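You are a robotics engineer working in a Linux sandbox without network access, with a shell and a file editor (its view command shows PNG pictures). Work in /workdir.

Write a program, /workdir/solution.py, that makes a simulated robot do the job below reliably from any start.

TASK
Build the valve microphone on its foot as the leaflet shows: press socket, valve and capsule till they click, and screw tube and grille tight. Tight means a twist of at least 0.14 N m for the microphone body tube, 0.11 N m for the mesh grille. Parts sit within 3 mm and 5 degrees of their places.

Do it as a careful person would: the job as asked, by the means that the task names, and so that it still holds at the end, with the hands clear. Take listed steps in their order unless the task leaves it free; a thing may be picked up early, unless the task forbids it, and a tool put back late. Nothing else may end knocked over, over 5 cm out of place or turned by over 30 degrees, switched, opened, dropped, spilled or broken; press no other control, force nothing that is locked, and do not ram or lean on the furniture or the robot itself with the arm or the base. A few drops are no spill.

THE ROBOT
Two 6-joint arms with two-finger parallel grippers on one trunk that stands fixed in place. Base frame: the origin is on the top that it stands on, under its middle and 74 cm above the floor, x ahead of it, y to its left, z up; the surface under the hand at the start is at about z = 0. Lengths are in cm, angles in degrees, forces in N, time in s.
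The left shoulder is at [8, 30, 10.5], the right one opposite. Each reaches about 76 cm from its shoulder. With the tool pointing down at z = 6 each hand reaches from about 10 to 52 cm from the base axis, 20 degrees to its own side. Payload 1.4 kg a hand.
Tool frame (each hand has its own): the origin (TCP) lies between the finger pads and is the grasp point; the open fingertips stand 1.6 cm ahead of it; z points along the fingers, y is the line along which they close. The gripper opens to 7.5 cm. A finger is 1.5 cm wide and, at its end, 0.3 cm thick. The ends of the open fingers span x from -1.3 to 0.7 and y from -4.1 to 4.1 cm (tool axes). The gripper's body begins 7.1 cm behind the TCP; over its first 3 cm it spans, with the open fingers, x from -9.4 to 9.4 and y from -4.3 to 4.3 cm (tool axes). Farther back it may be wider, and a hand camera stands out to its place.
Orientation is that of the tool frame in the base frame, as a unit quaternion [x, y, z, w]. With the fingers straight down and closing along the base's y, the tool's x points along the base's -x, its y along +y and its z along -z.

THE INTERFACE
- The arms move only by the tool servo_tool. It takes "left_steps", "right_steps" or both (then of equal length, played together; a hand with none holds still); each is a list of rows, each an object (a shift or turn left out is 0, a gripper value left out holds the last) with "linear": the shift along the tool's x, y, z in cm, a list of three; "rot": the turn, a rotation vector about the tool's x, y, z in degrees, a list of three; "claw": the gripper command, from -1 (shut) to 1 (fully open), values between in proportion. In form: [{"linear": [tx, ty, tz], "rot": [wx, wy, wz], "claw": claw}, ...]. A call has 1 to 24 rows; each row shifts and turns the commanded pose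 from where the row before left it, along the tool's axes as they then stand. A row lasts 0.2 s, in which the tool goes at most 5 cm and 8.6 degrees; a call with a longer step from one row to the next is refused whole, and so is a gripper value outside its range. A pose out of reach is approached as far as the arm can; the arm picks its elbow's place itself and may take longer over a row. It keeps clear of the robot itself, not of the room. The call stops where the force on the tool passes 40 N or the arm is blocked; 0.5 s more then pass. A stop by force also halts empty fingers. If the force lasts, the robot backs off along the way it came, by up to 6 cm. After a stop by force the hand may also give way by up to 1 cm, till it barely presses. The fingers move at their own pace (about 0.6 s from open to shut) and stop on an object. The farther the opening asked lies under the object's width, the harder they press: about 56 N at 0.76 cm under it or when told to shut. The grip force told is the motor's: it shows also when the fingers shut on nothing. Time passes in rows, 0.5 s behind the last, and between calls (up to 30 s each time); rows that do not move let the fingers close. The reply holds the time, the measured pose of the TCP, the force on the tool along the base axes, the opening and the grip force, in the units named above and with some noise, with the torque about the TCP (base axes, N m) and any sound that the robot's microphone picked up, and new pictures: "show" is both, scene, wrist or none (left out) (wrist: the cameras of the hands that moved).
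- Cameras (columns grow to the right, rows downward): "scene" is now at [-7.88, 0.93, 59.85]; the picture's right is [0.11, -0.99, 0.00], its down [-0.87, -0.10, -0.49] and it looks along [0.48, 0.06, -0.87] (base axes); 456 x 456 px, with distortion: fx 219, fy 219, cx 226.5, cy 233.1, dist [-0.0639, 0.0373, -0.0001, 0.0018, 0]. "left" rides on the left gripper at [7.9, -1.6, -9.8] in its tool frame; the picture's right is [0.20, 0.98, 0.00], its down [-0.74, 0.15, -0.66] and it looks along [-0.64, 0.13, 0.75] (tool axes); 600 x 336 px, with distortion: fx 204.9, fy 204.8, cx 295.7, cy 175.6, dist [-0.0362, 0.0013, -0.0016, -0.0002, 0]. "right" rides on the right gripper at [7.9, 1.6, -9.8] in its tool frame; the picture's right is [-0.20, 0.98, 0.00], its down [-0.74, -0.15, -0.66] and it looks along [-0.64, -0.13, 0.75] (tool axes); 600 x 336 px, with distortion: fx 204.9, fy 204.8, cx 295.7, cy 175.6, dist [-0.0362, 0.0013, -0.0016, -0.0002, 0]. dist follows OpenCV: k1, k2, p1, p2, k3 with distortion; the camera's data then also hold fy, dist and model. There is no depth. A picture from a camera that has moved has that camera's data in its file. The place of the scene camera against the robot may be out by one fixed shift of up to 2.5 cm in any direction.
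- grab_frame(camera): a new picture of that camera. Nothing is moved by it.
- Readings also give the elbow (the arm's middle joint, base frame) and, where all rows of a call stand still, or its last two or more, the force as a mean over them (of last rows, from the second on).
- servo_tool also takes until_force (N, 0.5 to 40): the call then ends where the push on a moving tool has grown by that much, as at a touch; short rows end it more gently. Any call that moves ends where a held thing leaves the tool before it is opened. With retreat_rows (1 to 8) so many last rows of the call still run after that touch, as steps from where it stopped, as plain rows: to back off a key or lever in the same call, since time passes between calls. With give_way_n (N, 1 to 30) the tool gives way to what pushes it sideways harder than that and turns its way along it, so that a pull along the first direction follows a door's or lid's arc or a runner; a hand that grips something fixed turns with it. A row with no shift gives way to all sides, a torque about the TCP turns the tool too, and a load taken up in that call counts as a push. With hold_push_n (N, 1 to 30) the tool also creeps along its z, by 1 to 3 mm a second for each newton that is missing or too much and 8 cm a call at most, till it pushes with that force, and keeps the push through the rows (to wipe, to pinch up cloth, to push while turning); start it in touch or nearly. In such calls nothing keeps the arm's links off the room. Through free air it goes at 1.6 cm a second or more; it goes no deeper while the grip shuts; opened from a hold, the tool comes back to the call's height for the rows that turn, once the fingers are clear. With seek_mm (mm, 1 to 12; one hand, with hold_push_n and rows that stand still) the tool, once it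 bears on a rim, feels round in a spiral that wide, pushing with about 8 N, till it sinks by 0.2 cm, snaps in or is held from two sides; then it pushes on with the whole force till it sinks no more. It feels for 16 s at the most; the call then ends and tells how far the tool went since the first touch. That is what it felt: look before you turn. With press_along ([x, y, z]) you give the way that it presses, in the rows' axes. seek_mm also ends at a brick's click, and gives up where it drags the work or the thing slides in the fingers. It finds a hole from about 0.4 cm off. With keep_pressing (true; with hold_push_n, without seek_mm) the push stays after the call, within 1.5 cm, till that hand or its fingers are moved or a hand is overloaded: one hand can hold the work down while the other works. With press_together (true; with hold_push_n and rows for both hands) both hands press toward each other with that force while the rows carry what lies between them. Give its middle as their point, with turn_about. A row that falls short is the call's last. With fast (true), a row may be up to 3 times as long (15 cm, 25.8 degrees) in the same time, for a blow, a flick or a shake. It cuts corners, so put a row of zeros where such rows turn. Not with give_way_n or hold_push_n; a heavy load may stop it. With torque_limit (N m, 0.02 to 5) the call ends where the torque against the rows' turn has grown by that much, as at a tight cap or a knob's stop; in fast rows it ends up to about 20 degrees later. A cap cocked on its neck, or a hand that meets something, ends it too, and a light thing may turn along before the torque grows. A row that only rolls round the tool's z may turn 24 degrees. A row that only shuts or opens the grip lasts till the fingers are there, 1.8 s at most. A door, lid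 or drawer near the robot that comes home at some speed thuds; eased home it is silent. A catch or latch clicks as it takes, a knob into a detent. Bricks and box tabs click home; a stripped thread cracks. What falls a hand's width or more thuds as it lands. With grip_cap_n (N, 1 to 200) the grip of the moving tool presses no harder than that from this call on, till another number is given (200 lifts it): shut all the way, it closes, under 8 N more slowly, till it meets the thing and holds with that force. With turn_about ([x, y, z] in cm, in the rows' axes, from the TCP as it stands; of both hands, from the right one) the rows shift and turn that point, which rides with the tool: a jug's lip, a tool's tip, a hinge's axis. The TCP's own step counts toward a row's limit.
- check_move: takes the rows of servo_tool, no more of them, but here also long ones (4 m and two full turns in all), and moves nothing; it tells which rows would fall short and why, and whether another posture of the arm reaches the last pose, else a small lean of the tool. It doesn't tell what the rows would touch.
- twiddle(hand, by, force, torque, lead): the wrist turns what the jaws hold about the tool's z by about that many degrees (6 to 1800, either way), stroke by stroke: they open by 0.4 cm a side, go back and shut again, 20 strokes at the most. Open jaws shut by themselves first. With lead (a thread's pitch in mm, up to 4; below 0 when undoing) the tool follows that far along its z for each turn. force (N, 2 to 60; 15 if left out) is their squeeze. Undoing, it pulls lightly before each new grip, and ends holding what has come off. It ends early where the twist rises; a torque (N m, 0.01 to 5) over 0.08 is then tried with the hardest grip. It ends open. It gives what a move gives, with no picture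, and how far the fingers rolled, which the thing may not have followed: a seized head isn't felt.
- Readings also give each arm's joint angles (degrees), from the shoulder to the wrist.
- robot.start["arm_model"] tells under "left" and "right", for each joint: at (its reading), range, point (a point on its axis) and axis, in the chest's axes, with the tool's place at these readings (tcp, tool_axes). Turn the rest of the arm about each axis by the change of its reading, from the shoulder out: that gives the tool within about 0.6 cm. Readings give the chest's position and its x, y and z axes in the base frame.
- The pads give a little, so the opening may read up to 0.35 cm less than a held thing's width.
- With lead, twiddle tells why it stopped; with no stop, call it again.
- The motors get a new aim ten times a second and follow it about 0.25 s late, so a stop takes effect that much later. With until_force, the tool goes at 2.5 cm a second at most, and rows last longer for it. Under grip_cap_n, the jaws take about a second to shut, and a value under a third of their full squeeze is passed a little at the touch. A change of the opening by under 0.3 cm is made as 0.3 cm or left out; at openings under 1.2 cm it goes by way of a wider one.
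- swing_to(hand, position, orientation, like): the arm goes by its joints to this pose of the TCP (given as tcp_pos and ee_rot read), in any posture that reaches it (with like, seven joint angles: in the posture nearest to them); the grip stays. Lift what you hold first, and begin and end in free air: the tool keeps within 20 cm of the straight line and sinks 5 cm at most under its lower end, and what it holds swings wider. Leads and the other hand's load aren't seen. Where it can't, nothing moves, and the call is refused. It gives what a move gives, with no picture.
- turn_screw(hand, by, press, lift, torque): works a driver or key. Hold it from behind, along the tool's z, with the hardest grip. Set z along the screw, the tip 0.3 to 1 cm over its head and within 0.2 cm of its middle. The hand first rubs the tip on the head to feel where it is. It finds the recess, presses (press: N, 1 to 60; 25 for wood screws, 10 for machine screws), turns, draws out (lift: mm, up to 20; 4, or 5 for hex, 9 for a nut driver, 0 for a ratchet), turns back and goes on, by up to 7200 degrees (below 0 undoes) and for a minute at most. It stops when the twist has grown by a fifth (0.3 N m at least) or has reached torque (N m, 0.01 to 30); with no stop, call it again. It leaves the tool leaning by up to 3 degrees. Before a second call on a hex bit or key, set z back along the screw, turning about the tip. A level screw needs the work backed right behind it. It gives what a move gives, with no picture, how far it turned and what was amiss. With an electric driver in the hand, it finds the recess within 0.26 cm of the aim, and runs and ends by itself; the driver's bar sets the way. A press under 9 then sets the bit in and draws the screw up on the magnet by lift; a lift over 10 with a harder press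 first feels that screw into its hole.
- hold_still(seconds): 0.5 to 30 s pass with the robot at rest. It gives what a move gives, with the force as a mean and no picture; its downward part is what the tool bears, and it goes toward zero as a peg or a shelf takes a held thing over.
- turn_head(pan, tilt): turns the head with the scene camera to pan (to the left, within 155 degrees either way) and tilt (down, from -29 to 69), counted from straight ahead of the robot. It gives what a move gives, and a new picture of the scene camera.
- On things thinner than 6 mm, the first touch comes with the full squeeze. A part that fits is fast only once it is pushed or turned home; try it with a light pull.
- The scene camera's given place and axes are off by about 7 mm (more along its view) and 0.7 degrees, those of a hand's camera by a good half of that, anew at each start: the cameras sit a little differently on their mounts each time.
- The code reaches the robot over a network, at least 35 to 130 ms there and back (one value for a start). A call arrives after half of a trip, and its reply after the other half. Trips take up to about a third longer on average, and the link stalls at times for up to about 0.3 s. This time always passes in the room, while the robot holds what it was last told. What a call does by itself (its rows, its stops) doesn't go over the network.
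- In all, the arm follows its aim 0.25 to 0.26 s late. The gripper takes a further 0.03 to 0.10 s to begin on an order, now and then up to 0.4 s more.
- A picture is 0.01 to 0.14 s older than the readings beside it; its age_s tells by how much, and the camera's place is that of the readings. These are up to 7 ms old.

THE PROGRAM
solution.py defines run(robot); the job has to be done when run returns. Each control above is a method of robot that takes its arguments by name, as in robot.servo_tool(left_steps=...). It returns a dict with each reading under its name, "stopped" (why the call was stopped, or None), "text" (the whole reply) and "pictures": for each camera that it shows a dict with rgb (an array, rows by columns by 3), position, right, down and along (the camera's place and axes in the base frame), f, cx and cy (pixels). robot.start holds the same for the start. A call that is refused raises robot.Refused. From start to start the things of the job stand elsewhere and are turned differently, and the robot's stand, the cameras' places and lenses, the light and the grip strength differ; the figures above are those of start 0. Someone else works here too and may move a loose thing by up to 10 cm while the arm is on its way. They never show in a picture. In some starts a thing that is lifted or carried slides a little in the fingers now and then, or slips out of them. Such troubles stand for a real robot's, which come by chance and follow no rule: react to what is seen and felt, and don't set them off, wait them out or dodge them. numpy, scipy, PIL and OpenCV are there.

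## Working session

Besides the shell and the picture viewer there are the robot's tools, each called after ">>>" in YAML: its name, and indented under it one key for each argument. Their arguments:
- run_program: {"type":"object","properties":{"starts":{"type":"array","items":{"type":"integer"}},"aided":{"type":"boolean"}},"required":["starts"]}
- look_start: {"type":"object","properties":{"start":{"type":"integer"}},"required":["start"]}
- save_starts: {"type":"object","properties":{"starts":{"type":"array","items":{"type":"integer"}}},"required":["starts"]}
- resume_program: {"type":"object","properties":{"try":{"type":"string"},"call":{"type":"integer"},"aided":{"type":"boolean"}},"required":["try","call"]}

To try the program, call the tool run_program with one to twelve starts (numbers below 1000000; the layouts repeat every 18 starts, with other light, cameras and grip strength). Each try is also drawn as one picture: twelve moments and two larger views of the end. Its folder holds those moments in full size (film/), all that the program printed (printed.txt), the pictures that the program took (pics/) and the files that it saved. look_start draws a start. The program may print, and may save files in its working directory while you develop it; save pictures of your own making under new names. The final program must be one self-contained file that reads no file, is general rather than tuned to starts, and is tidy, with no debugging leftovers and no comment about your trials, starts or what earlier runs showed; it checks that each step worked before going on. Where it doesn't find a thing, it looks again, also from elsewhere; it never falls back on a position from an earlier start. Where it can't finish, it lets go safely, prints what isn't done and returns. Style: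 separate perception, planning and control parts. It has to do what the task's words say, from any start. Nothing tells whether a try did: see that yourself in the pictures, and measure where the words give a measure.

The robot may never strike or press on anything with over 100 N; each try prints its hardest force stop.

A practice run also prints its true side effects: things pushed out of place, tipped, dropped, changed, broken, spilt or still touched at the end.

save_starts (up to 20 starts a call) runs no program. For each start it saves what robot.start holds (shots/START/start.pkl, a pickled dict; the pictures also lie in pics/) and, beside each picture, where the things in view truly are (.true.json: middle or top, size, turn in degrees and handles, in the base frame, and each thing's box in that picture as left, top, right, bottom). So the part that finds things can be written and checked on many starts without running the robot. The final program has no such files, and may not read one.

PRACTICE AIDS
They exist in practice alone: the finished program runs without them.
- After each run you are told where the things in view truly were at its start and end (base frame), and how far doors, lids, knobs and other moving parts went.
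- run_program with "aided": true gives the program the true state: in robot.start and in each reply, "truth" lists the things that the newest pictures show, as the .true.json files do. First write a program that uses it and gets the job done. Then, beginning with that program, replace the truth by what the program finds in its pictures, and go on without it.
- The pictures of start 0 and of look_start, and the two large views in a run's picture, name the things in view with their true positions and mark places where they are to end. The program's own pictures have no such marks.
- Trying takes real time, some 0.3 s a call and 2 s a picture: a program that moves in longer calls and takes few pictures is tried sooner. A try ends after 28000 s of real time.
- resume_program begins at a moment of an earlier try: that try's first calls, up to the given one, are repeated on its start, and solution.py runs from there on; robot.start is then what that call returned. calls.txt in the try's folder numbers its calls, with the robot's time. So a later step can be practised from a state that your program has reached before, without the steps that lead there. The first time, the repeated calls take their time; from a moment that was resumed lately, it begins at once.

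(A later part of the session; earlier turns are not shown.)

```bash
cd /workdir; cat dev/build.sh; ls dev dev/src; wc -l dev/src/*; awk 'length>120{print FILENAME": "FNR": "length}' dev/src/*.py | wc -l
```

```text
#!/bin/bash
# build.sh [extra dev files]
cd /workdir; python - "$@" <<'P'
import sys,glob
parts=[open(f).read().strip('\n') for f in sorted(glob.glob('dev/src/*.py'))+sys.argv[1:]]
open('solution.py','w').write('\n\n\n'.join(parts)+'\n'); compile(open('solution.py').read(),'s','exec')
P
dev:
b1.py
ba.py
ba2.py
ba3.py
ba4.py
bl.py
bl2.py
build.sh
c1.py
c2.py
c3.py
c4.py
c5.py
c6.py
cache
ck1.py
ck2.py
dm.py
dr.py
e1.py
e2.py
e3.py
e4.py
e5.py
el.py
ex1.py
ex2.py
ex3.py
ex4.py
ex5.py
ex_base.py
fake.py
fin.py
fing.npy
fing.py
ins.py
k1.py
k2.py
k3.py
k4.py
k5.py
k6.py
k7.py
kin.pkl
kin.py
lagv.py
lg.py
lib.py
mk.py
mont.py
mv.py
old
p1.py
p2.py
p3.py
p4.py
p5.py
paint.pkl
par.json
plot.py
rp.py
rp2.py
seed.py
sl.py
src
st1.py
sub.py
sv.py
t.py
t1.py
t10.py
t11.py
t12.py
t2.py
t3.py
t4.py
t5.py
t6.py
t7.py
t78.py
t8.py
t9.py
tk.py
tl.py
tr.py
v1.py
v2.py
vd
vd1.py
vd2.py
vd3.py
vd4.py
vis0.py
x_1.py
x_2.py
x_3.py
x_check.py
x_drop.py
x_flip.py
x_full.py
x_survey.py
x_valve.py
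zdev.py
zoom.py

dev/src:
a0_head.py
a_geom.py
b_solid.py
b_things.py
b_things2.py
c_view.py
c_view2.py
c_view3.py
d_arm.py
e_find.py
e_scene.py
f_plan.py
f_plan2.py
g_hand.py
h_job.py
    13 dev/src/a0_head.py
   119 dev/src/a_geom.py
   151 dev/src/b_solid.py
    53 dev/src/b_things.py
    18 dev/src/b_things2.py
   261 dev/src/c_view.py
   124 dev/src/c_view2.py
    34 dev/src/c_view3.py
   114 dev/src/d_arm.py
   206 dev/src/e_find.py
   339 dev/src/e_scene.py
   179 dev/src/f_plan.py
   240 dev/src/f_plan2.py
   235 dev/src/g_hand.py
   483 dev/src/h_job.py
  2569 total
18
```

```bash
cd /workdir/dev/src; cat a0_head.py a_geom.py b_solid.py b_things.py b_things2.py
```

```text
"""Builds the valve microphone on its foot."""

import collections
import contextlib
import copy
import itertools

import cv2
import numpy as np
from scipy import ndimage
from scipy.spatial import ConvexHull
from scipy.spatial.transform import Rotation

# ======================================================================================================
# Geometry: poses are 4 x 4 matrices, lengths are in cm and angles in degrees
# ======================================================================================================

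X, Y, Z = np.eye(3)
DOWN = np.diag([-1.0, 1.0, -1.0])


def unit(v):
    v = np.asarray(v, float)
    return v / np.maximum(np.linalg.norm(v, axis=-1, keepdims=True), 1e-12)


def norm(v):
    return np.linalg.norm(v, axis=-1)


def rot(vector):
    """The rotation matrix of a rotation vector."""
    return Rotation.from_rotvec(np.asarray(vector, float), degrees=True).as_matrix()


def rotvec(matrix):
    return Rotation.from_matrix(matrix).as_rotvec(degrees=True)


def nearest_rotation(matrix):
    u, _, vt = np.linalg.svd(matrix)
    return u @ vt


def pose(position=(0, 0, 0), rotation=None):
    out = np.eye(4)
    out[:3, 3] = position
    if rotation is not None:
        out[:3, :3] = rotation
    return out


def inv(T):
    return pose(-T[:3, :3].T @ T[:3, 3], T[:3, :3].T)


def apply(T, points):
    return np.asarray(points, float) @ T[:3, :3].T + T[:3, 3]


def carried(poses, points):
    """The points as each of the poses carries them."""
    return points @ poses[:, :3, :3].transpose(0, 2, 1) + poses[:, None, :3, 3]


def shifted(T, shift):
    return pose(T[:3, 3] + shift, T[:3, :3])


def nudged(T, twist):
    """T shifted by twist[:3] and turned about its own origin by twist[3:], both along the outer axes."""
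    return pose(T[:3, 3] + twist[:3], rot(twist[3:]) @ T[:3, :3])


def difference(T, reference):
    """The twist that nudges the reference into T."""
    return np.r_[T[:3, 3] - reference[:3, 3], rotvec(T[:3, :3] @ reference[:3, :3].T)]


def turned_about(T, point, vector):
    R = rot(vector)
    return pose(point + R @ (T[:3, 3] - point), R @ T[:3, :3])


def angle_between(a, b):
    return float(np.degrees(np.arccos(np.clip(unit(a) @ unit(b), -1, 1))))


def turn_between(a, b):
    """The smallest rotation vector that takes direction a to direction b."""
    axis = np.cross(a, b)
    if norm(axis) < 1e-9:
        axis = np.cross(a, X if abs(a[0]) < 0.9 else Y)
    return unit(axis) * angle_between(a, b)


def along(position, axis):
    """A pose whose z is the given axis."""
    return pose(position, rot(turn_between(Z, unit(axis))))


def spun_to(T, side):
    """T turned about its own z till its y lies toward the side."""
    x = unit(np.cross(side, T[:3, 2]))
    return pose(T[:3, 3], np.column_stack([x, np.cross(T[:3, 2], x), T[:3, 2]]))


def heading(angle):
    return np.array([np.cos(np.radians(angle)), np.sin(np.radians(angle)), 0.0])


def bearing(v):
    return float(np.degrees(np.arctan2(v[1], v[0])))


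def cross_matrix(a):
    return np.array([[0, -a[2], a[1]], [a[2], 0, -a[0]], [-a[1], a[0], 0.0]])


def cylinder_distance(points, base, axis, radius, length):
    """Signed distance from a solid cylinder."""
    offset = points - base
    height = offset @ axis
    radial = np.sqrt(np.maximum((offset * offset).sum(-1) - height * height, 0)) - radius
    axial = np.abs(height - length / 2) - length / 2
    return np.hypot(np.maximum(radial, 0), np.maximum(axial, 0)) + np.minimum(np.maximum(radial, axial), 0)


def box_distance(points, T, half):
    outside = np.abs((points - T[:3, 3]) @ T[:3, :3]) - half
    return norm(np.maximum(outside, 0)) + np.minimum(outside.max(-1), 0)

# ======================================================================================================
# Shapes
# ======================================================================================================


class Solid:
    """A turned part. Its outline runs from the axis at the bottom, round the outside, to the axis at the top.

    A row holds a corner's radius and height, how plainly that corner shows as an edge, and the paint from there on.
    The pivot is the height about which it looks most alike when turned end for end.
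    """

    def __init__(self, *outline, inside=None, pivot=None):
        self.inside = inside
        self.corners = np.array([row[:2] for row in outline], float)
        self.plain = np.array([row[2] for row in outline], float)
        self.paints = [row[3] for row in outline[:-1]]
        self.colours = sorted(set(self.paints) - {None})
        self.runs = np.diff(self.corners, axis=0)
        self.normals = unit(self.runs[:, ::-1] * [1, -1])
        self.sides = np.vstack([self.normals[:1], self.normals, self.normals[-1:]])
        self.radius, self.length = self.corners.max(0)
        self.pivot = Z * (pivot or self.length / 2)
        self.reversed = pose(2 * self.pivot, rot(180 * X))
        self.bulk = []
        for (r0, low), (r1, high) in zip(self.corners, self.corners[1:]):
            if high > low and self.bulk and 0 <= self.bulk[-1][0] - max(r0, r1) < 0.3:
                self.bulk[-1][2] = high
            elif high > low:
                self.bulk.append([max(r0, r1), low, high])

    @staticmethod
    def _spun(flat, angles):
        return np.column_stack([flat[:, 0] * np.cos(angles), flat[:, 0] * np.sin(angles), flat[:, 1]])

    def _counts(self, spacing):
        return np.ceil(2 * np.pi * self.corners[:, 0] / spacing).astype(int)

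    def _along_outline(self, spacing):
        counts = np.ceil(norm(self.runs) / spacing).astype(int)
        index = np.repeat(np.arange(len(counts)), counts)
        share = np.concatenate([(np.arange(n) + 0.5) / n for n in counts])
        return index, self.corners[index] + share[:, None] * self.runs[index], (norm(self.runs) / counts)[index]

    def edges(self, eye, spacing):
        """Points, tangents and weights of the creases and outlines seen from the eye, in own axes."""
        index = np.repeat(np.arange(len(self.corners)), self._counts(spacing))
        angles = np.concatenate([np.arange(n) * 2 * np.pi / max(n, 1) for n in self._counts(spacing)])
        creases = self._spun(self.corners[index], angles)
        facing = [(self._spun(self.sides[index + k], angles) * (eye - creases)).sum(1) for k in (0, 1)]
        plain = np.where(facing[0] * facing[1] < 0, 1.0, self.plain[index])
        index, angles, creases, plain = (a[plain > 0] for a in (index, angles, creases, plain))
        crease_normals = self._spun(unit(self.sides[index] + self.sides[index + 1]), angles)
        crease_tangents = np.column_stack([-np.sin(angles), np.cos(angles), 0 * angles])
        run, flat, lengths = self._along_outline(spacing)
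        normal = self.normals[run]
        with np.errstate(divide="ignore", invalid="ignore"):
            cosine = ((flat - [0, eye[2]]) * normal).sum(1) / (normal[:, 0] * norm(eye[:2]))
        grazed = np.tile(np.flatnonzero((np.abs(cosine) < 1) & (normal[:, 0] > 0)), 2)
        turn = np.arctan2(eye[1], eye[0]) + np.arccos(cosine[grazed]) * np.repeat([1, -1], len(grazed) // 2)
        limbs, limb_normals = self._spun(flat[grazed], turn), self._spun(normal[grazed], turn)
        points, normals = np.vstack([creases, limbs]), np.vstack([crease_normals, limb_normals])
        tangents = np.vstack([crease_tangents, unit(np.cross(limb_normals, limbs - eye))])
        weights = np.r_[plain, lengths[grazed] / spacing]
        seen = ~self.hides(points + 0.02 * normals, eye)
        found = points[seen], tangents[seen], weights[seen]
        if self.inside:
            return tuple(np.concatenate(pair) for pair in zip(found, self.inside.edges(eye, 1.5 * spacing)))
        return found

    def cast(self, origins, directions):
        """How far along each ray the surface is first met, and on which run of the outline."""
        across, up = self.normals.T
        p, d = origins[..., None], directions[..., None]
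        level = (self.corners[:-1] * self.normals).sum(1) - up * p[..., 2, :]
        a = across ** 2 * (d[..., 0, :] ** 2 + d[..., 1, :] ** 2) - (up * d[..., 2, :]) ** 2
        b = across ** 2 * (p[..., 0, :] * d[..., 0, :] + p[..., 1, :] * d[..., 1, :]) + up * d[..., 2, :] * level
        c = across ** 2 * (p[..., 0, :] ** 2 + p[..., 1, :] ** 2) - level ** 2
        square = b * b - a * c
        a = np.where(np.abs(a) < 1e-12, 1e-12, a)
        nearest = np.full(square.shape, np.inf)
        for sign in (1, -1):
            t = (-b + sign * np.sqrt(np.maximum(square, 0))) / a
            r = np.hypot(p[..., 0, :] + t * d[..., 0, :], p[..., 1, :] + t * d[..., 1, :]) - self.corners[:-1, 0]
            z = p[..., 2, :] + t * d[..., 2, :] - self.corners[:-1, 1]
            share = (r * self.runs[:, 0] + z * self.runs[:, 1]) / (self.runs ** 2).sum(1)
            met = (t > 0) & (share >= 0) & (share <= 1) & (np.abs(r * across + z * up) < 1e-3)
            nearest = np.where(met, np.minimum(nearest, t), nearest)
        return nearest.min(-1), nearest.argmin(-1)

    def hides(self, points, eye):
        """Which of the points this solid hides from the eye, all in its own axes."""
        towards, middle = unit(eye - points), Z * self.length / 2
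        near = norm(np.cross(middle - points, towards)) < np.hypot(self.radius, self.length / 2)
        hidden = np.zeros(len(points), bool)
        hidden[near] = self.cast(points[near], towards[near])[0] < norm(eye - points[near])
        return hidden

    def skin(self, spacing):
        """Points spread over the surface: the points, their normals, their runs and the area that each stands for."""
        run, flat, lengths = self._along_outline(spacing)
        counts = np.ceil(2 * np.pi * flat[:, 0] / spacing).astype(int)
        index = np.repeat(np.arange(len(run)), counts)
        angles = np.concatenate([(np.arange(n) + k % 2 / 2) * 2 * np.pi / n for k, n in enumerate(counts)])
        areas = (2 * np.pi * flat[:, 0] * lengths / counts)[index]
        return self._spun(flat[index], angles), self._spun(self.normals[run[index]], angles), run[index], areas

    def closed(self):
        """The painted outside alone, its open ends covered."""
        rows = [(*corner, 0, paint) for corner, paint in zip(self.corners, self.paints) if paint]
        last = self.corners[self.paints.index(rows[0][3]) + len(rows)]
        rows = [(0, rows[0][1], 0, rows[0][3])] * bool(rows[0][0]) + rows + [(*last, 0, rows[-1][3])] * bool(last[0])
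        return Solid(*rows, (0, last[1], 0, None))


class Convex:
    """The convex hull of some points."""

    def __init__(self, points):
        self.planes = np.unique(ConvexHull(points).equations.round(6), axis=0)

    def _heights(self, points):
        return points @ self.planes[:, :3].T + self.planes[:, 3]

    def distance(self, points):
        return self._heights(points).max(-1)

    def hides(self, points, eye, margin=0.12):
        start, end = self._heights(eye) - margin, self._heights(points) - margin
        crossing = start / np.where(start == end, 1e-9, start - end)
        enter = np.where(start > 0, np.where(end < 0, crossing, np.inf), 0).max(-1)
        return enter < np.where((start <= 0) & (end > 0), crossing, 1).min(-1)


class Balls:
    def __init__(self, middles, radii):
        self.middles, self.radii = middles, radii

    def distance(self, points):
        squares = (points ** 2).sum(-1)[..., None] - 2 * points @ self.middles.T + (self.middles ** 2).sum(-1)
        return (np.sqrt(np.maximum(squares, 0)) - self.radii).min(-1)

    def hides(self, points, eye):
        middles = self.middles - eye
        reach = np.clip(unit(points - eye) @ middles.T, 0, norm(points - eye)[:, None])
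        gaps = (middles ** 2).sum(1) - 2 * reach * (unit(points - eye) @ middles.T) + reach ** 2
        return (gaps < self.radii ** 2).any(1)


def box(low, high):
    return Convex(np.array(list(itertools.product(*zip(low, high))), float))
BOARD_TOP = 1.1
BOARD_HALF = np.array([12.5, 33.0, 0])
FELT_HALF = np.array([12.16, 32.69, 0])
RING_PLACE = np.array([-4.97, 13.02, BOARD_TOP])
TABLE_HALF = np.array([31.0, 57.0])

# In the board's frame: the lettering on the felt, and the spaces left to the leaflet, to other things and to the parts.
LETTERING = box([-12.2, -8.5, 0], [-10.2, 8.5, 1.2])
LEAFLET = Convex([(x, y, z) for y in (-27, 33) for x, z in ((13.2, 0), (22.8, 27), (60, 27), (60, 0))])
BESIDE_BOARD = box([-13, 34.5, 0], [25, 70, 9])
KIT_HEIGHT = 12
KIT_SPACE = box([-19, -35, 0], [14, 35, KIT_HEIGHT])

RING = Solid((1.0, 0, 0.5, "white"), (1.41, 0, 0.8, "white"), (1.41, 0.5, 1, "white"), (1.0, 0.5, 1, "white"),
             (1.0, 0, 0, None))
SOLIDS = {
    "foot": Solid((0, 0, 0, "iron"), (5.74, 0, 0.6, "iron"), (5.74, 1.12, 0.6, "iron"), (2.33, 1.8, 0.3, "steel"),
                  (2.33, 2.84, 0.5, "steel"), (1.95, 2.84, 0.7, "brass"), (1.95, 4.08, 1, "brass"),
                  (1.43, 4.08, 1, "brass"), (1.43, 3.05, 0.7, "steel"), (0, 3.05, 0, None)),
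    "transformer": Solid((0, 0, 0, "can"), (1.28, 0, 0.5, "can"), (1.28, 0.77, 1, "red"), (1.28, 1.97, 1, "can"),
                         (1.28, 2.63, 0.6, "can"), (1.2, 2.79, 0.8, "can"), (0, 2.79, 0, None)),
    "socket": Solid((0, 0, 0, "white"), (1.75, 0, 1, "white"), (1.75, 1.11, 0.6, "white"), (1.3, 1.2, 0.4, "white"),
                    (1.3, 1.76, 1, "white"), (0.85, 1.76, 1, "white"), (0.85, 1.1, 0.3, "white"), (0, 1.1, 0, None)),
    "valve": Solid((0, 0.65, 0, "black"), (1.0, 0.65, 1, "glass"), (1.0, 4.15, 0, "glass"), (0.95, 4.3, 0.5, "mirror"),
                   (0.8, 4.6, 0, "mirror"), (0.3, 4.87, 0, "mirror"), (0, 4.9, 0, None), pivot=2.65,
                   inside=Solid((0, 1.13, 0, None), (0.97, 1.13, 0.7, None), (0.59, 1.14, 0.5, None),
                                (0.59, 3.8, 0, None), (0.97, 3.81, 0.7, None), (0, 3.82, 0, None))),
    "tube": Solid((1.37, 9.3, 0, None), (2.18, 9.3, 0, None), (2.18, 0, 0.7, "satin"), (2.35, 0, 1, "satin"),
                  (2.35, 1.21, 1, "band"), (2.35, 1.69, 1, "satin"), (2.35, 9.54, 1, "brass"), (1.97, 9.54, 0.6, "brass"),
                  (1.97, 10.28, 0.8, "brass"), (1.37, 10.28, 1, "brass"), (1.37, 9.3, 0, None)),
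    "capsule": Solid((0, 0, 0, "black"), (1.25, 0, 1, "black"), (1.25, 0.87, 0, "brass"), (1.62, 0.87, 1, "brass"),
                     (1.62, 2.12, 0.7, "brass"), (1.56, 2.22, 0.3, "brass"), (1.25, 2.22, 1, "brass"),
                     (0, 2.22, 0, None)),
    "grille": Solid((0, 0, 0, "steel"), (2.34, 0, 0.5, "steel"), (2.33, 1.2, 0.5, "steel"), (2.31, 3.6, 0.6, "steel"),
                    (2.22, 4.0, 0, "steel"), (1.87, 4.45, 0, "steel"), (1.44, 4.68, 0, "steel"), (0, 4.73, 0, None)),
    "foam": Solid((0, 0, 0, "orange"), (2.88, 0, 1, "orange"), (2.88, 4.27, 0, "orange"), (2.26, 5.08, 0, "orange"),
                  (1.47, 5.43, 0, "orange"), (0, 5.5, 0, None)),
}

# A finger in the tool's axes, y counted outward from its pad: its outline as the hand's camera sees it, and its bulk.
FINGER_OUTLINE = np.array([(0.67, 2.41, -5.29), (0.73, 2.1, -4.61), (0.72, 0.69, -1.18), (0.7, 0.44, 0.3),
                           (0.68, 0.24, 1.53), (0.66, 0, 1.59), (-0.41, 0, 1.65), (-1.21, 0, 0.8), (-1.86, 0, 0),
                           (-2.53, 0, -1), (-3.23, 0, -2), (-4.06, 0, -3.2)])
FINGER_POINTS = np.array([(x, y, z) for z, back, thick in (
    (1.6, -0.5, 0.3), (0.8, -1.25, 0.4), (0, -1.9, 0.5), (-1.2, -2.8, 0.75), (-2.2, -3.6, 1.15), (-3.2, -4.6, 1.55),
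    (-4.4, -6.6, 2.1), (-5.4, -9.0, 2.45), (-7.2, -9.4, 2.5))
    for x in np.linspace(back, 0.7, int((0.7 - back) / 1.7) + 2) for y in (0, thick)])
FINGERTIP = FINGER_POINTS[FINGER_POINTS[:, 2] > 0]
PAD = Convex(np.vstack([FINGER_POINTS, FINGER_POINTS * [1, -1, 1]]))
HAND_BALLS = np.array([(x, y, -8.3, 1.4) for x in (-8, -5.6, -3.2, -0.7) for y in (-3, 0, 3)]
                      + [(-4.4, 0, z, 3.1) for z in (-10.5, -13, -15.5, -18)]
                      + [(-8, 0, -11, 1.6), (1, 0, -12, 1.0), (3.5, 0, -12, 1.0), (6, 0, -11.8, 1.2)])
CAMERA_BALL = np.array([8.5, -1.6, -10.5, 2.2])
# How the parts go on, in the leaflet's order. Heights are those of a part's underside over the foot's.
#   mouths: where it meets what is built, and how closely it has to be aimed there
#   rest, seat: where its own weight takes it, and where it is home
#   hold: where on its axis it is held when it stands and when it lies
#   width, grip: the fingers' opening and force on it; a part with no force is soft and is held by the opening alone
#   press: the most force that it is pressed with; crown: the height and opening at which fingertips can bear on it
#   clicks: whether it clicks home; twist: the torque at which it is tight
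Fit = collections.namedtuple("Fit", "mouths rest seat hold width grip press crown clicks twist",
                             defaults=(0, None, False, 0))
FITS = {
    "transformer": Fit({4.08: 0.05}, 3.17, 3.17, (2.15, 2.25), 2.56, 30, 8, (2.79, 1.0)),
    "socket": Fit({5.97: 0.05}, 5.9, 5.24, (1.15, 0.7), 3.5, 50, 26, (1.76, 1.8), clicks=True),
    "valve": Fit({7.0: 0.05}, 6.7, 6.4, (3.2, 2.8), 2.05, 38, 28, (4.8, 0.9), clicks=True),
    "tube": Fit({11.7: 0.4, 7.0: 0.15, 4.08: 0.05}, 3.79, 3.14, (7.5, 5.8), 4.66, 45, twist=0.14),
    "capsule": Fit({13.42: 0.05}, 12.8, 12.7, (2.25, 1.5), 3.26, 200, 28, (2.22, 2.5), clicks=True),
    "grille": Fit({14.95: 0.2, 13.45: 0.05}, 13.35, 12.73, (2.4, 2.2), 4.66, 40, twist=0.11),
    "foam": Fit({17.45: 0.2, 16.95: 0.1}, 13.8, 13.8, (3.5, 3.0), 5.76, 0, 8, (5.5, 1.0)),
}
```

```bash
cd /workdir/dev/src; cat c_view.py c_view2.py c_view3.py
```

```text
# ======================================================================================================
# Perception: fitting known shapes to the edges in pictures
# ======================================================================================================

FIXED = np.zeros((6, 0))


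class Guess:
    """A pose in its parent's frame that may be off. Each column of the spread is a twist of one standard deviation."""

    def __init__(self, local, spread=FIXED, parent=None):
        self.start, self.local, self.spread, self.parent = local, local, spread, parent
        self.steps, self.doubt = np.zeros(spread.shape[1]), np.eye(spread.shape[1])

    @property
    def T(self):
        return self.parent.T @ self.local if self.parent else self.local

    @property
    def covariance(self):
        return self.spread @ self.doubt @ self.spread.T

    def chain(self):
        return [self] + (self.parent.chain() if self.parent else [])

    def twists(self):
        return np.kron(np.eye(2), self.parent.T[:3, :3]) @ self.spread if self.parent else self.spread

    def move_to(self, steps):
        self.steps, self.local = steps, nudged(self.start, self.spread @ steps)


def root_of(covariance):
    values, vectors = np.linalg.eigh(covariance)
    return (vectors * np.sqrt(np.maximum(values, 0)))[:, values > 1e-10]


class View:
    """A picture, its lens, and where its camera was."""

    def __init__(self, picture, guess):
        self.rgb = picture["rgb"]
        self.smooth = cv2.GaussianBlur(self.rgb.astype(np.float32), (0, 0), 0.6)
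        self.size = np.array(self.rgb.shape[1::-1])
        self.focal = np.array([picture["f"], picture.get("fy", picture["f"])], float)
        self.centre = np.array([picture["cx"], picture["cy"]], float)
        self.distortion = np.array(picture.get("dist", np.zeros(5)), float)
        self.guess = guess

    @property
    def T(self):
        return self.guess.T

    @property
    def eye(self):
        return self.T[:3, 3]

    def depth(self, points):
        T = self.T
        return (points - T[:3, 3]) @ T[:3, 2]

    def project(self, points):
        T = self.T
        local = (points - T[:3, 3]) @ T[:3, :3]
        depth = np.maximum(local[..., 2], 1e-3)
        x, y = local[..., 0] / depth, local[..., 1] / depth
        k1, k2, p1, p2, k3 = self.distortion
        square = np.minimum(x * x + y * y, 4.5)
        gain = 1 + square * (k1 + square * (k2 + square * k3))
        bent = [x * gain + 2 * p1 * x * y + p2 * (square + 2 * x * x),
                y * gain + 2 * p2 * x * y + p1 * (square + 2 * y * y)]
        return np.stack(bent, -1) * self.focal + self.centre

    def rays(self, pixels):
        matrix = np.array([[self.focal[0], 0, self.centre[0]], [0, self.focal[1], self.centre[1]], [0, 0, 1]])
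        flat = cv2.undistortPointsIter(np.asarray(pixels, float).reshape(-1, 1, 2), matrix, self.distortion,
                                       None, None, (3, 20, 1e-3)).reshape(-1, 2)
        return unit(np.column_stack([flat, np.ones(len(flat))])) @ self.T[:3, :3].T

    def on_plane(self, pixels, height):
        rays = self.rays(pixels)
        return self.eye + rays * ((height - self.eye[2]) / np.minimum(rays[:, 2:], -1e-3))

    def shows(self, points, border=3):
        pixels = self.project(points)
        return (self.depth(points) > 1) & (pixels > border).all(-1) & (pixels < self.size - 1 - border).all(-1)

    def colours(self, pixels):
        grid = pixels.reshape(len(pixels), -1, 2).astype(np.float32)
        found = cv2.remap(self.smooth, grid, None, cv2.INTER_LINEAR, borderMode=cv2.BORDER_REPLICATE)
        return found.reshape(*pixels.shape[:-1], 3)


def blueness(colours):
    return (colours[..., 2] - colours[..., 0]) / (colours[..., 2] + colours[..., 0] + 10)


def any_step(before, change, after):
    """How plain a step of colour is. A mere change of shade counts less than one of hue."""
    level = (before + after) / 2
    shade = (change * unit(level)).sum(-1)
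    return np.sqrt(np.maximum((change * change).sum(-1) - 0.88 * shade ** 2, 0)) / (norm(level) + 30)


def felt_step(before, change, after):
    """How plainly the blue felt gives way to wood."""
    fits = (blueness(before) > blueness(after) + 0.15) & (blueness(before) > -0.11) & (after[..., 0] > before[..., 0])
    return fits * (change[..., 0] - change[..., 2]) / (norm(before + after) / 2 + 30) / 2


class EdgeSearch:
    """The steps of colour found across the edges of one item in one view, up to some pixels to either side."""

    def __init__(self, view, item, points, tangents, weights, reach):
        self.view, self.item, self.points = view, item, points
        self.pixels = view.project(points)
        forward = unit(view.project(points + 0.02 * tangents) - self.pixels)
        self.normals = forward[:, ::-1] * [-1, 1]
        offsets = np.arange(-reach - 3, reach + 3.1, 0.5)
        lines = self.pixels[:, None] + offsets[:, None] * self.normals[:, None]
        colours = sum(view.colours(lines + k * forward[:, None]) for k in (-1, 0, 1)) / 3
        plain = item.step(colours[:, :-12], colours[:, 7:-5] - colours[:, 5:-7], colours[:, 12:])
        left, middle, right = plain[:, :-2], plain[:, 1:-1], plain[:, 2:]
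        peaks = np.where((middle >= left) & (middle > right), middle, 0)
        places = offsets[7:-7] + 0.25 * (left - right) / np.minimum(left - 2 * middle + right, -1e-9)
        best = np.argsort(-peaks, axis=1)[:, :6]
        self.offsets = np.take_along_axis(places, best, 1).clip(-reach, reach)
        excess = np.maximum(np.take_along_axis(peaks, best, 1) - 0.006, 0)
        self.strengths = excess / (excess + 0.025)
        self.weights = weights
        self.slopes = np.stack([((view.project(points + 1e-3 * e) - self.pixels) * self.normals).sum(1) * 1e3
                                for e in np.eye(3)], 1)

    def jacobian(self, guess):
        twist = np.hstack([self.slopes, np.radians(np.cross(self.points - guess.T[:3, 3], self.slopes))])
        return twist @ guess.twists()

    def matches(self, predicted, blur):
        """For edges expected at these offsets: the offsets of the steps that suit them, and how well they do."""
        suit = self.strengths * np.exp(-0.5 * ((self.offsets - predicted[:, None]) / blur) ** 2)
        total = suit.sum(1)
        return (suit * self.offsets).sum(1) / (total + 1e-9), np.minimum(total, 1)


class Item:
    """A solid at a guessed pose, perhaps squashed."""

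    step = staticmethod(any_step)

    def __init__(self, solid, guess, squash=np.eye(4)):
        self.solid, self.guess, self.squash = solid, guess, squash

    @property
    def T(self):
        return self.guess.T @ self.squash

    @property
    def middle(self):
        return apply(self.T, Z * self.solid.length / 2)

    def edges(self, view):
        T = self.T
        spacing = max(norm(self.middle - view.eye), 6) * 3 / view.focal[0]
        points, tangents, weights = self.solid.edges(apply(np.linalg.inv(T), view.eye), spacing)
        return apply(T, points), tangents @ T[:3, :3].T, weights

    def hides(self, points, eye):
        back = np.linalg.inv(self.T)
        return self.solid.hides(apply(back, points), apply(back, eye))


def search_edges(view, item, blockers, reach):
    points, tangents, weights = item.edges(view)
    seen = view.shows(points)
    for blocker in blockers:
        if blocker is not item and seen.any():
            seen[seen] = ~blocker.hides(points[seen], view.eye)
    return EdgeSearch(view, item, points[seen], tangents[seen], weights[seen], reach) if seen.sum() > 3 else None


def adjust(sightings, reaches):
    """Moves the guessed poses of views and items till the items' edges lie on steps of colour.

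    A sighting is a view, an item and the things that may hide it. Returns each item's support: the mean suit of its
    edges, and how much edge there was to judge by.
    """
    guesses = list({id(g): g for view, item, _ in sightings for g in view.guess.chain() + item.guess.chain()}.values())
    ends = np.cumsum([0] + [len(g.steps) for g in guesses])
    slots = {id(g): slice(a, b) for g, a, b in zip(guesses, ends, ends[1:])}
    support = {item: np.zeros(2) for _, item, _ in sightings}
    for reach in reaches:
        searches = [s for s in (search_edges(*sighting, reach) for sighting in sightings) if s]
        jacobians = []
        for search in searches:
            J = np.zeros((len(search.points), ends[-1]))
            for sign, end in ((1, search.item.guess), (-1, search.view.guess)):
                for guess in end.chain():
                    J[:, slots[id(guess)]] += sign * search.jacobian(guess)
            jacobians.append(J)
        steps, change = np.concatenate([g.steps for g in guesses]), np.zeros(ends[-1])
        for blur in np.geomspace(reach / 2.2, max(reach / 5, 0.6), 5):
            stiffness, pull = np.eye(ends[-1]), -steps
            for search, J in zip(searches, jacobians):
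                target, suit = search.matches(J @ change, blur)
                weighted = J.T * (search.weights * suit / (suit + 0.25) / (1 + 1.6 * blur * blur))
                stiffness, pull = stiffness + weighted @ J, pull + weighted @ target
            change = np.linalg.solve(stiffness, pull)
        doubt = np.linalg.inv(stiffness)
        for guess in guesses:
            slot = slots[id(guess)]
            guess.move_to((steps + change)[slot])
            guess.doubt = doubt[slot, slot]
    for search, J in zip(searches, jacobians):
        support[search.item] += [search.weights @ search.matches(J @ change, 0.7)[1], search.weights.sum()]
    return {item: (total / max(amount, 1), amount) for item, (total, amount) in support.items()}


class Felt:
    """The outline of the kit board's blue top."""

    step = staticmethod(felt_step)

    def __init__(self, guess):
        self.guess = guess
        corners = np.array([[-1, -1, 0], [1, -1, 0], [1, 1, 0], [-1, 1, 0], [-1, -1, 0]]) * FELT_HALF + Z * BOARD_TOP
        sides = [(a, b, int(norm(b - a) / 0.4)) for a, b in zip(corners, corners[1:])]
        self.points = np.vstack([a + (b - a) * (np.arange(n)[:, None] + 0.5) / n for a, b, n in sides])
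        self.tangents = np.vstack([np.tile(unit(b - a), (n, 1)) for a, b, n in sides])

    def edges(self, view):
        points, tangents = apply(self.guess.T, self.points), self.tangents @ self.guess.T[:3, :3].T
        lengths = norm(view.project(points + 0.4 * tangents) - view.project(points))
        return points, tangents, np.minimum(lengths / 3, 1.5)


class Fingers:
    """A gripper as its own camera sees it."""

    step = staticmethod(any_step)

    def __init__(self, guess, width, margin=0.12):
        self.guess, self.width, self.margin = guess, width, margin
        shift = [0, width / 2, 0]
        self.hulls = [Convex((FINGER_POINTS[chosen] + shift) * [1, side, 1]) for side in (1, -1)
                      for chosen in (FINGER_POINTS[:, 2] >= -1.2, FINGER_POINTS[:, 2] <= -1.2)]
        self.hulls.append(box([-9.4, -6.5, -10], [1.0, 6.5, -6.4]))

    def edges(self, view):
        points, tangents = [], []
        for side in (1, -1):
            wire = (FINGER_OUTLINE + [0, self.width / 2, 0]) * [1, side, 1]
            for a, b in zip(wire, wire[1:]):
                count = max(int(norm(b - a) / 0.2), 2)
                points += [a + (b - a) * (k + 0.5) / count for k in range(count)]
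                tangents += [unit(b - a)] * count
        T = self.guess.T
        return apply(T, points), np.array(tangents) @ T[:3, :3].T, np.ones(len(points))

    def hides(self, points, eye):
        back = inv(self.guess.T)
        return np.any([hull.hides(apply(back, points), apply(back, eye), self.margin) for hull in self.hulls], axis=0)
# ======================================================================================================
# Perception: telling the parts from the ground by colour
# ======================================================================================================

FELT_COLOUR = np.array([65, 78, 106])

# Each paint is a mix of shades, in a picture balanced on the felt. A shade holds its share, its three tones and their
# standard deviations, all in hundredths.
PAINTS = {
    "felt": [(90, -44, -6, 0, 7, 2, 17), (10, -34, -6, -35, 12, 3, 30)],
    "wood": [(89, 46, 5, 57, 6, 2, 17), (8, 31, 2, 80, 8, 2, 12), (3, 42, 2, 10, 16, 3, 31)],
    "iron": [(86, 5, -3, -34, 5, 2, 24), (14, -14, -6, -75, 12, 2, 41)],
    "steel": [(57, 5, -3, 25, 7, 2, 41), (36, -34, -7, -41, 16, 2, 27), (7, 31, 1, -3, 9, 2, 25)],
    "can": [(70, 1, -2, 26, 7, 2, 36), (18, -22, -11, -44, 15, 5, 25), (12, 7, -29, -58, 15, 7, 22)],
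    "brass": [(31, 79, 17, -9, 13, 4, 40), (29, 109, 26, -45, 10, 4, 47), (26, 131, 35, -54, 13, 4, 31),
              (15, 38, 6, -12, 21, 5, 56)],
    "satin": [(47, 68, 14, 19, 7, 2, 27), (20, 51, 7, -11, 12, 4, 25), (16, 17, 5, -54, 18, 4, 23),
              (12, 37, 10, 78, 14, 4, 23), (6, 126, 23, -102, 21, 9, 27)],
    "red": [(59, 51, -49, -65, 16, 7, 22), (41, 86, -64, -76, 12, 5, 22)],
    "band": [(60, 63, -5, -10, 13, 8, 30), (40, 48, -15, -76, 26, 11, 30)],
    "white": [(89, 13, 1, 57, 7, 2, 26), (11, -5, -2, -9, 9, 2, 23)],
    "black": [(74, -1, -4, -63, 17, 3, 29), (26, 65, 8, -58, 25, 6, 29)],
    "glass": [(78, 2, -1, -8, 8, 2, 23), (22, -14, -3, -18, 9, 2, 21)],
    "mirror": [(75, 1, -5, 0, 14, 4, 29), (25, -37, -6, -31, 13, 2, 19)],
    "orange": [(78, 140, 6, 10, 8, 3, 20), (22, 119, 1, -12, 15, 3, 27)],
    "any": [(100, 30, 0, 0, 70, 25, 80)],
}


def tones_of(colours):
    """How warm, how green and how light the colours are."""
    red, green, blue = np.moveaxis(np.log((colours + 10) / 90), -1, 0)
    return np.array([red - blue, green - (red + blue) / 2, (red + green + blue) / 3], np.float32)


def likelihood(paints, tones):
    total = 0
    for shade in np.array([shade for paint in paints for shade in PAINTS[paint]], np.float32) / 100:
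        squares = sum(((tone - mean) / sigma) ** 2 for tone, mean, sigma in zip(tones, shade[1:4], shade[4:]))
        total = total + shade[0] / shade[4:].prod() * np.exp(-0.5 * np.minimum(squares, 60))
    return total / len(paints)


Weights = collections.namedtuple("Weights", "evidence most seen whole")


class Canvas:
    """A view whose camera is settled, and what each of its pixels should show: felt, wood, a known thing or anything."""

    def __init__(self, view, scene):
        self.view, self.layers = copy.copy(view), {}
        self.view.guess = Guess(view.T)
        pixels = np.stack(np.meshgrid(np.arange(0, view.size[0], 2.0), np.arange(0, view.size[1], 2.0)), -1)
        shape, back = pixels.shape[:2], inv(scene.board)
        self.rays = view.rays(pixels)
        reach = np.minimum((BOARD_TOP - view.eye[2]) / np.minimum(self.rays[:, 2], -1e-3), 150)
        ground = view.eye + self.rays * reach[:, None]
        robot = np.any([blocker.hides(ground, view.eye) for blocker in view.blockers], axis=0)
        self.open = ~ndimage.binary_dilation(robot.reshape(shape))
        on_board = apply(back, ground)
        plain = ~np.any([thing.hides(on_board, apply(back, view.eye), 1.3) for thing in (LEAFLET, BESIDE_BOARD)], axis=0)
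        plain &= scene.on_table(ground) & (reach < 150)
        beyond = (np.abs(on_board) - FELT_HALF)[:, :2].max(1)
        grounds = {"felt": beyond < 0.4, "wood": beyond > -0.4, "steel": LETTERING.distance(on_board) < 0}
        self.grounds = {paint: (where & plain).reshape(shape) for paint, where in grounds.items()}
        colours = view.smooth[::2, ::2][self.grounds["felt"] & self.open]
        self.gain = np.ones(3)
        if len(colours) > 150 and np.percentile(blueness(colours), 80) > 0:
            hue = blueness(colours)
            self.gain = FELT_COLOUR / np.median(colours[hue > np.percentile(hue, 80) - 0.13], axis=0)

    def add(self, name, item):
        """Puts in a thing whose place is known."""
        back, solid, eye = np.linalg.inv(item.T), item.solid, self.view.eye
        near = np.flatnonzero(norm(np.cross(self.rays, item.middle - eye)) < np.hypot(solid.radius, solid.length / 2))
        depth = np.full(len(self.rays), np.inf)
        depth[near] = solid.cast(np.tile(apply(back, eye), (len(near), 1)), self.rays[near] @ back[:3, :3].T)[0]
        self.layers[name] = Item(solid, Guess(item.guess.T), item.squash), depth.reshape(self.open.shape)

    def blockers(self, name):
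        return self.view.blockers + [item for other, (item, _) in self.layers.items() if other != name]

    def evidence(self, name, points, paints):
        """For points of the named part: how much better the paints explain their colours than what else would show
        there, how much that could be at the most, and whether they are in sight."""
        view = self.view
        pixels = view.project(points)
        seen = (view.depth(points) > 1) & ((pixels > 1) & (pixels < view.size - 3)).all(-1)
        column, row = np.rint(pixels[seen] / 2).astype(int).T
        colours = view.smooth[tuple(np.rint(pixels[seen]).astype(int).T[::-1])]
        tones, glare = tones_of(colours * self.gain), np.median(colours, axis=1) > 235
        visible, distances = self.open[row, column] & ~glare, norm(points[seen] - view.eye)
        alike = np.zeros(len(row), bool)
        behind = [([paint], where[row, column]) for paint, where in self.grounds.items()]
        for other, (item, depth) in self.layers.items():
            if other != name:
                visible &= distances < depth[row, column]
                behind.append((item.solid.colours, depth[row, column] < np.inf))
                alike |= behind[-1][1]
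        ground, known = np.zeros(len(row)), np.zeros(len(row), bool)
        for shown, here in behind:
            if here.any():
                ground[here] += likelihood(shown, tones[:, here])
                known |= here
        anything = likelihood(["any"], tones)
        odds = np.log((likelihood(paints, tones) + 0.04 * anything) / (ground + np.where(known, 0.2, 1) * anything))
        most = np.select([alike, known], [0.8, 3], 0.6)
        found = np.zeros((3, len(points)))
        found[:, seen] = np.array([odds.clip(np.where(alike, -0.8, -3), most), most, np.ones(len(row))]) * visible
        return found

    def weigh(self, name, poses, spacing):
        """For each pose of the named part, the Weights summed over its face. A near view counts for more."""
        solid = SOLIDS[name].closed()
        points, normals, runs, areas = solid.skin(spacing)
        placed = carried(poses, points)
        facing = (unit(self.view.eye - placed) * (normals @ poses[:, :3, :3].transpose(0, 2, 1))).sum(-1)
        sums = np.zeros((4, len(poses)))
        for paint in solid.colours:
            which, point = np.nonzero((facing > 0.15) & np.array([own == paint for own in solid.paints])[runs])
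            weights = facing[which, point] * areas[point]
            sums += [np.bincount(which, weights * values, len(poses))
                     for values in (*self.evidence(name, placed[which, point], [paint]), 1)]
        return sums * np.minimum(30 / norm(poses[:, :3, 3] - self.view.eye), 2) ** 2
# ======================================================================================================
# Perception: which way round the valve is
# ======================================================================================================

# What speaks for the mirrored dome and against the dull base: in any view, and the more the end faces the camera.
# The columns are the end's warmth, its light and its dark shades, and the grain of each tone along and across the axis.
DOME_SIGNS = np.array([[1.1, 3.7, 2.2, 2.5, 1.7, 5.5, 2.5, 2.3, -1.1],
                       [-16.4, 6.6, 4.9, 0.4, 0.2, -0.3, 0.5, 0.2, -0.0]])


def end_looks(view, T):
    """The looks of the valve's two ends against those of its body, and how far the top end faces the camera."""
    axis, middle = T[:3, 2], apply(T, SOLIDS["valve"].pivot)
    side, grid = unit(np.cross(axis, middle - view.eye)), np.mgrid[-0.7:0.71:0.14, -0.7:0.71:0.14][..., None]
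    disc, patches, looks = np.hypot(*grid[..., 0]) < 0.72, [], []
    for centre in middle + np.outer([0, 2, -2], axis):
        patches.append(tones_of(view.colours(view.project(
            centre + grid[0] * np.cross(side, unit(centre - view.eye)) + grid[1] * side))))
    for patch in patches[1:]:
        warm, _, light = patch[:, disc] - np.median(patches[0][:, disc], axis=1)[:, None]
        grain = np.sqrt(np.square(np.gradient(patch, axis=(1, 2)))[..., disc].mean(-1))
        looks.append(np.r_[warm.mean(), np.percentile(light, [85, 10]), np.log(grain + [0.004, 0.002, 0.005]).ravel()])
    return looks[0], looks[1], axis @ unit(view.eye - middle)


def dome_odds(canvas, T):
    """By one near and free view, the log odds that the valve is the way round that the pose says."""
    view, core = canvas.view, apply(T, np.outer([0.2, 1.3, 2.6, 4, 5], Z))
    if (norm(core[2] - view.eye) > 36 or not view.shows(core, 6).all()
            or any(blocker.hides(core, view.eye).any() for blocker in canvas.blockers("valve"))):
        return 0
    top, bottom, facing = end_looks(view, T)
    odds = DOME_SIGNS[0] @ (top - bottom) + facing * DOME_SIGNS[1] @ (top + bottom)
    return np.clip(odds / 2, -3, 3) * (abs(facing) < 0.93)
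```

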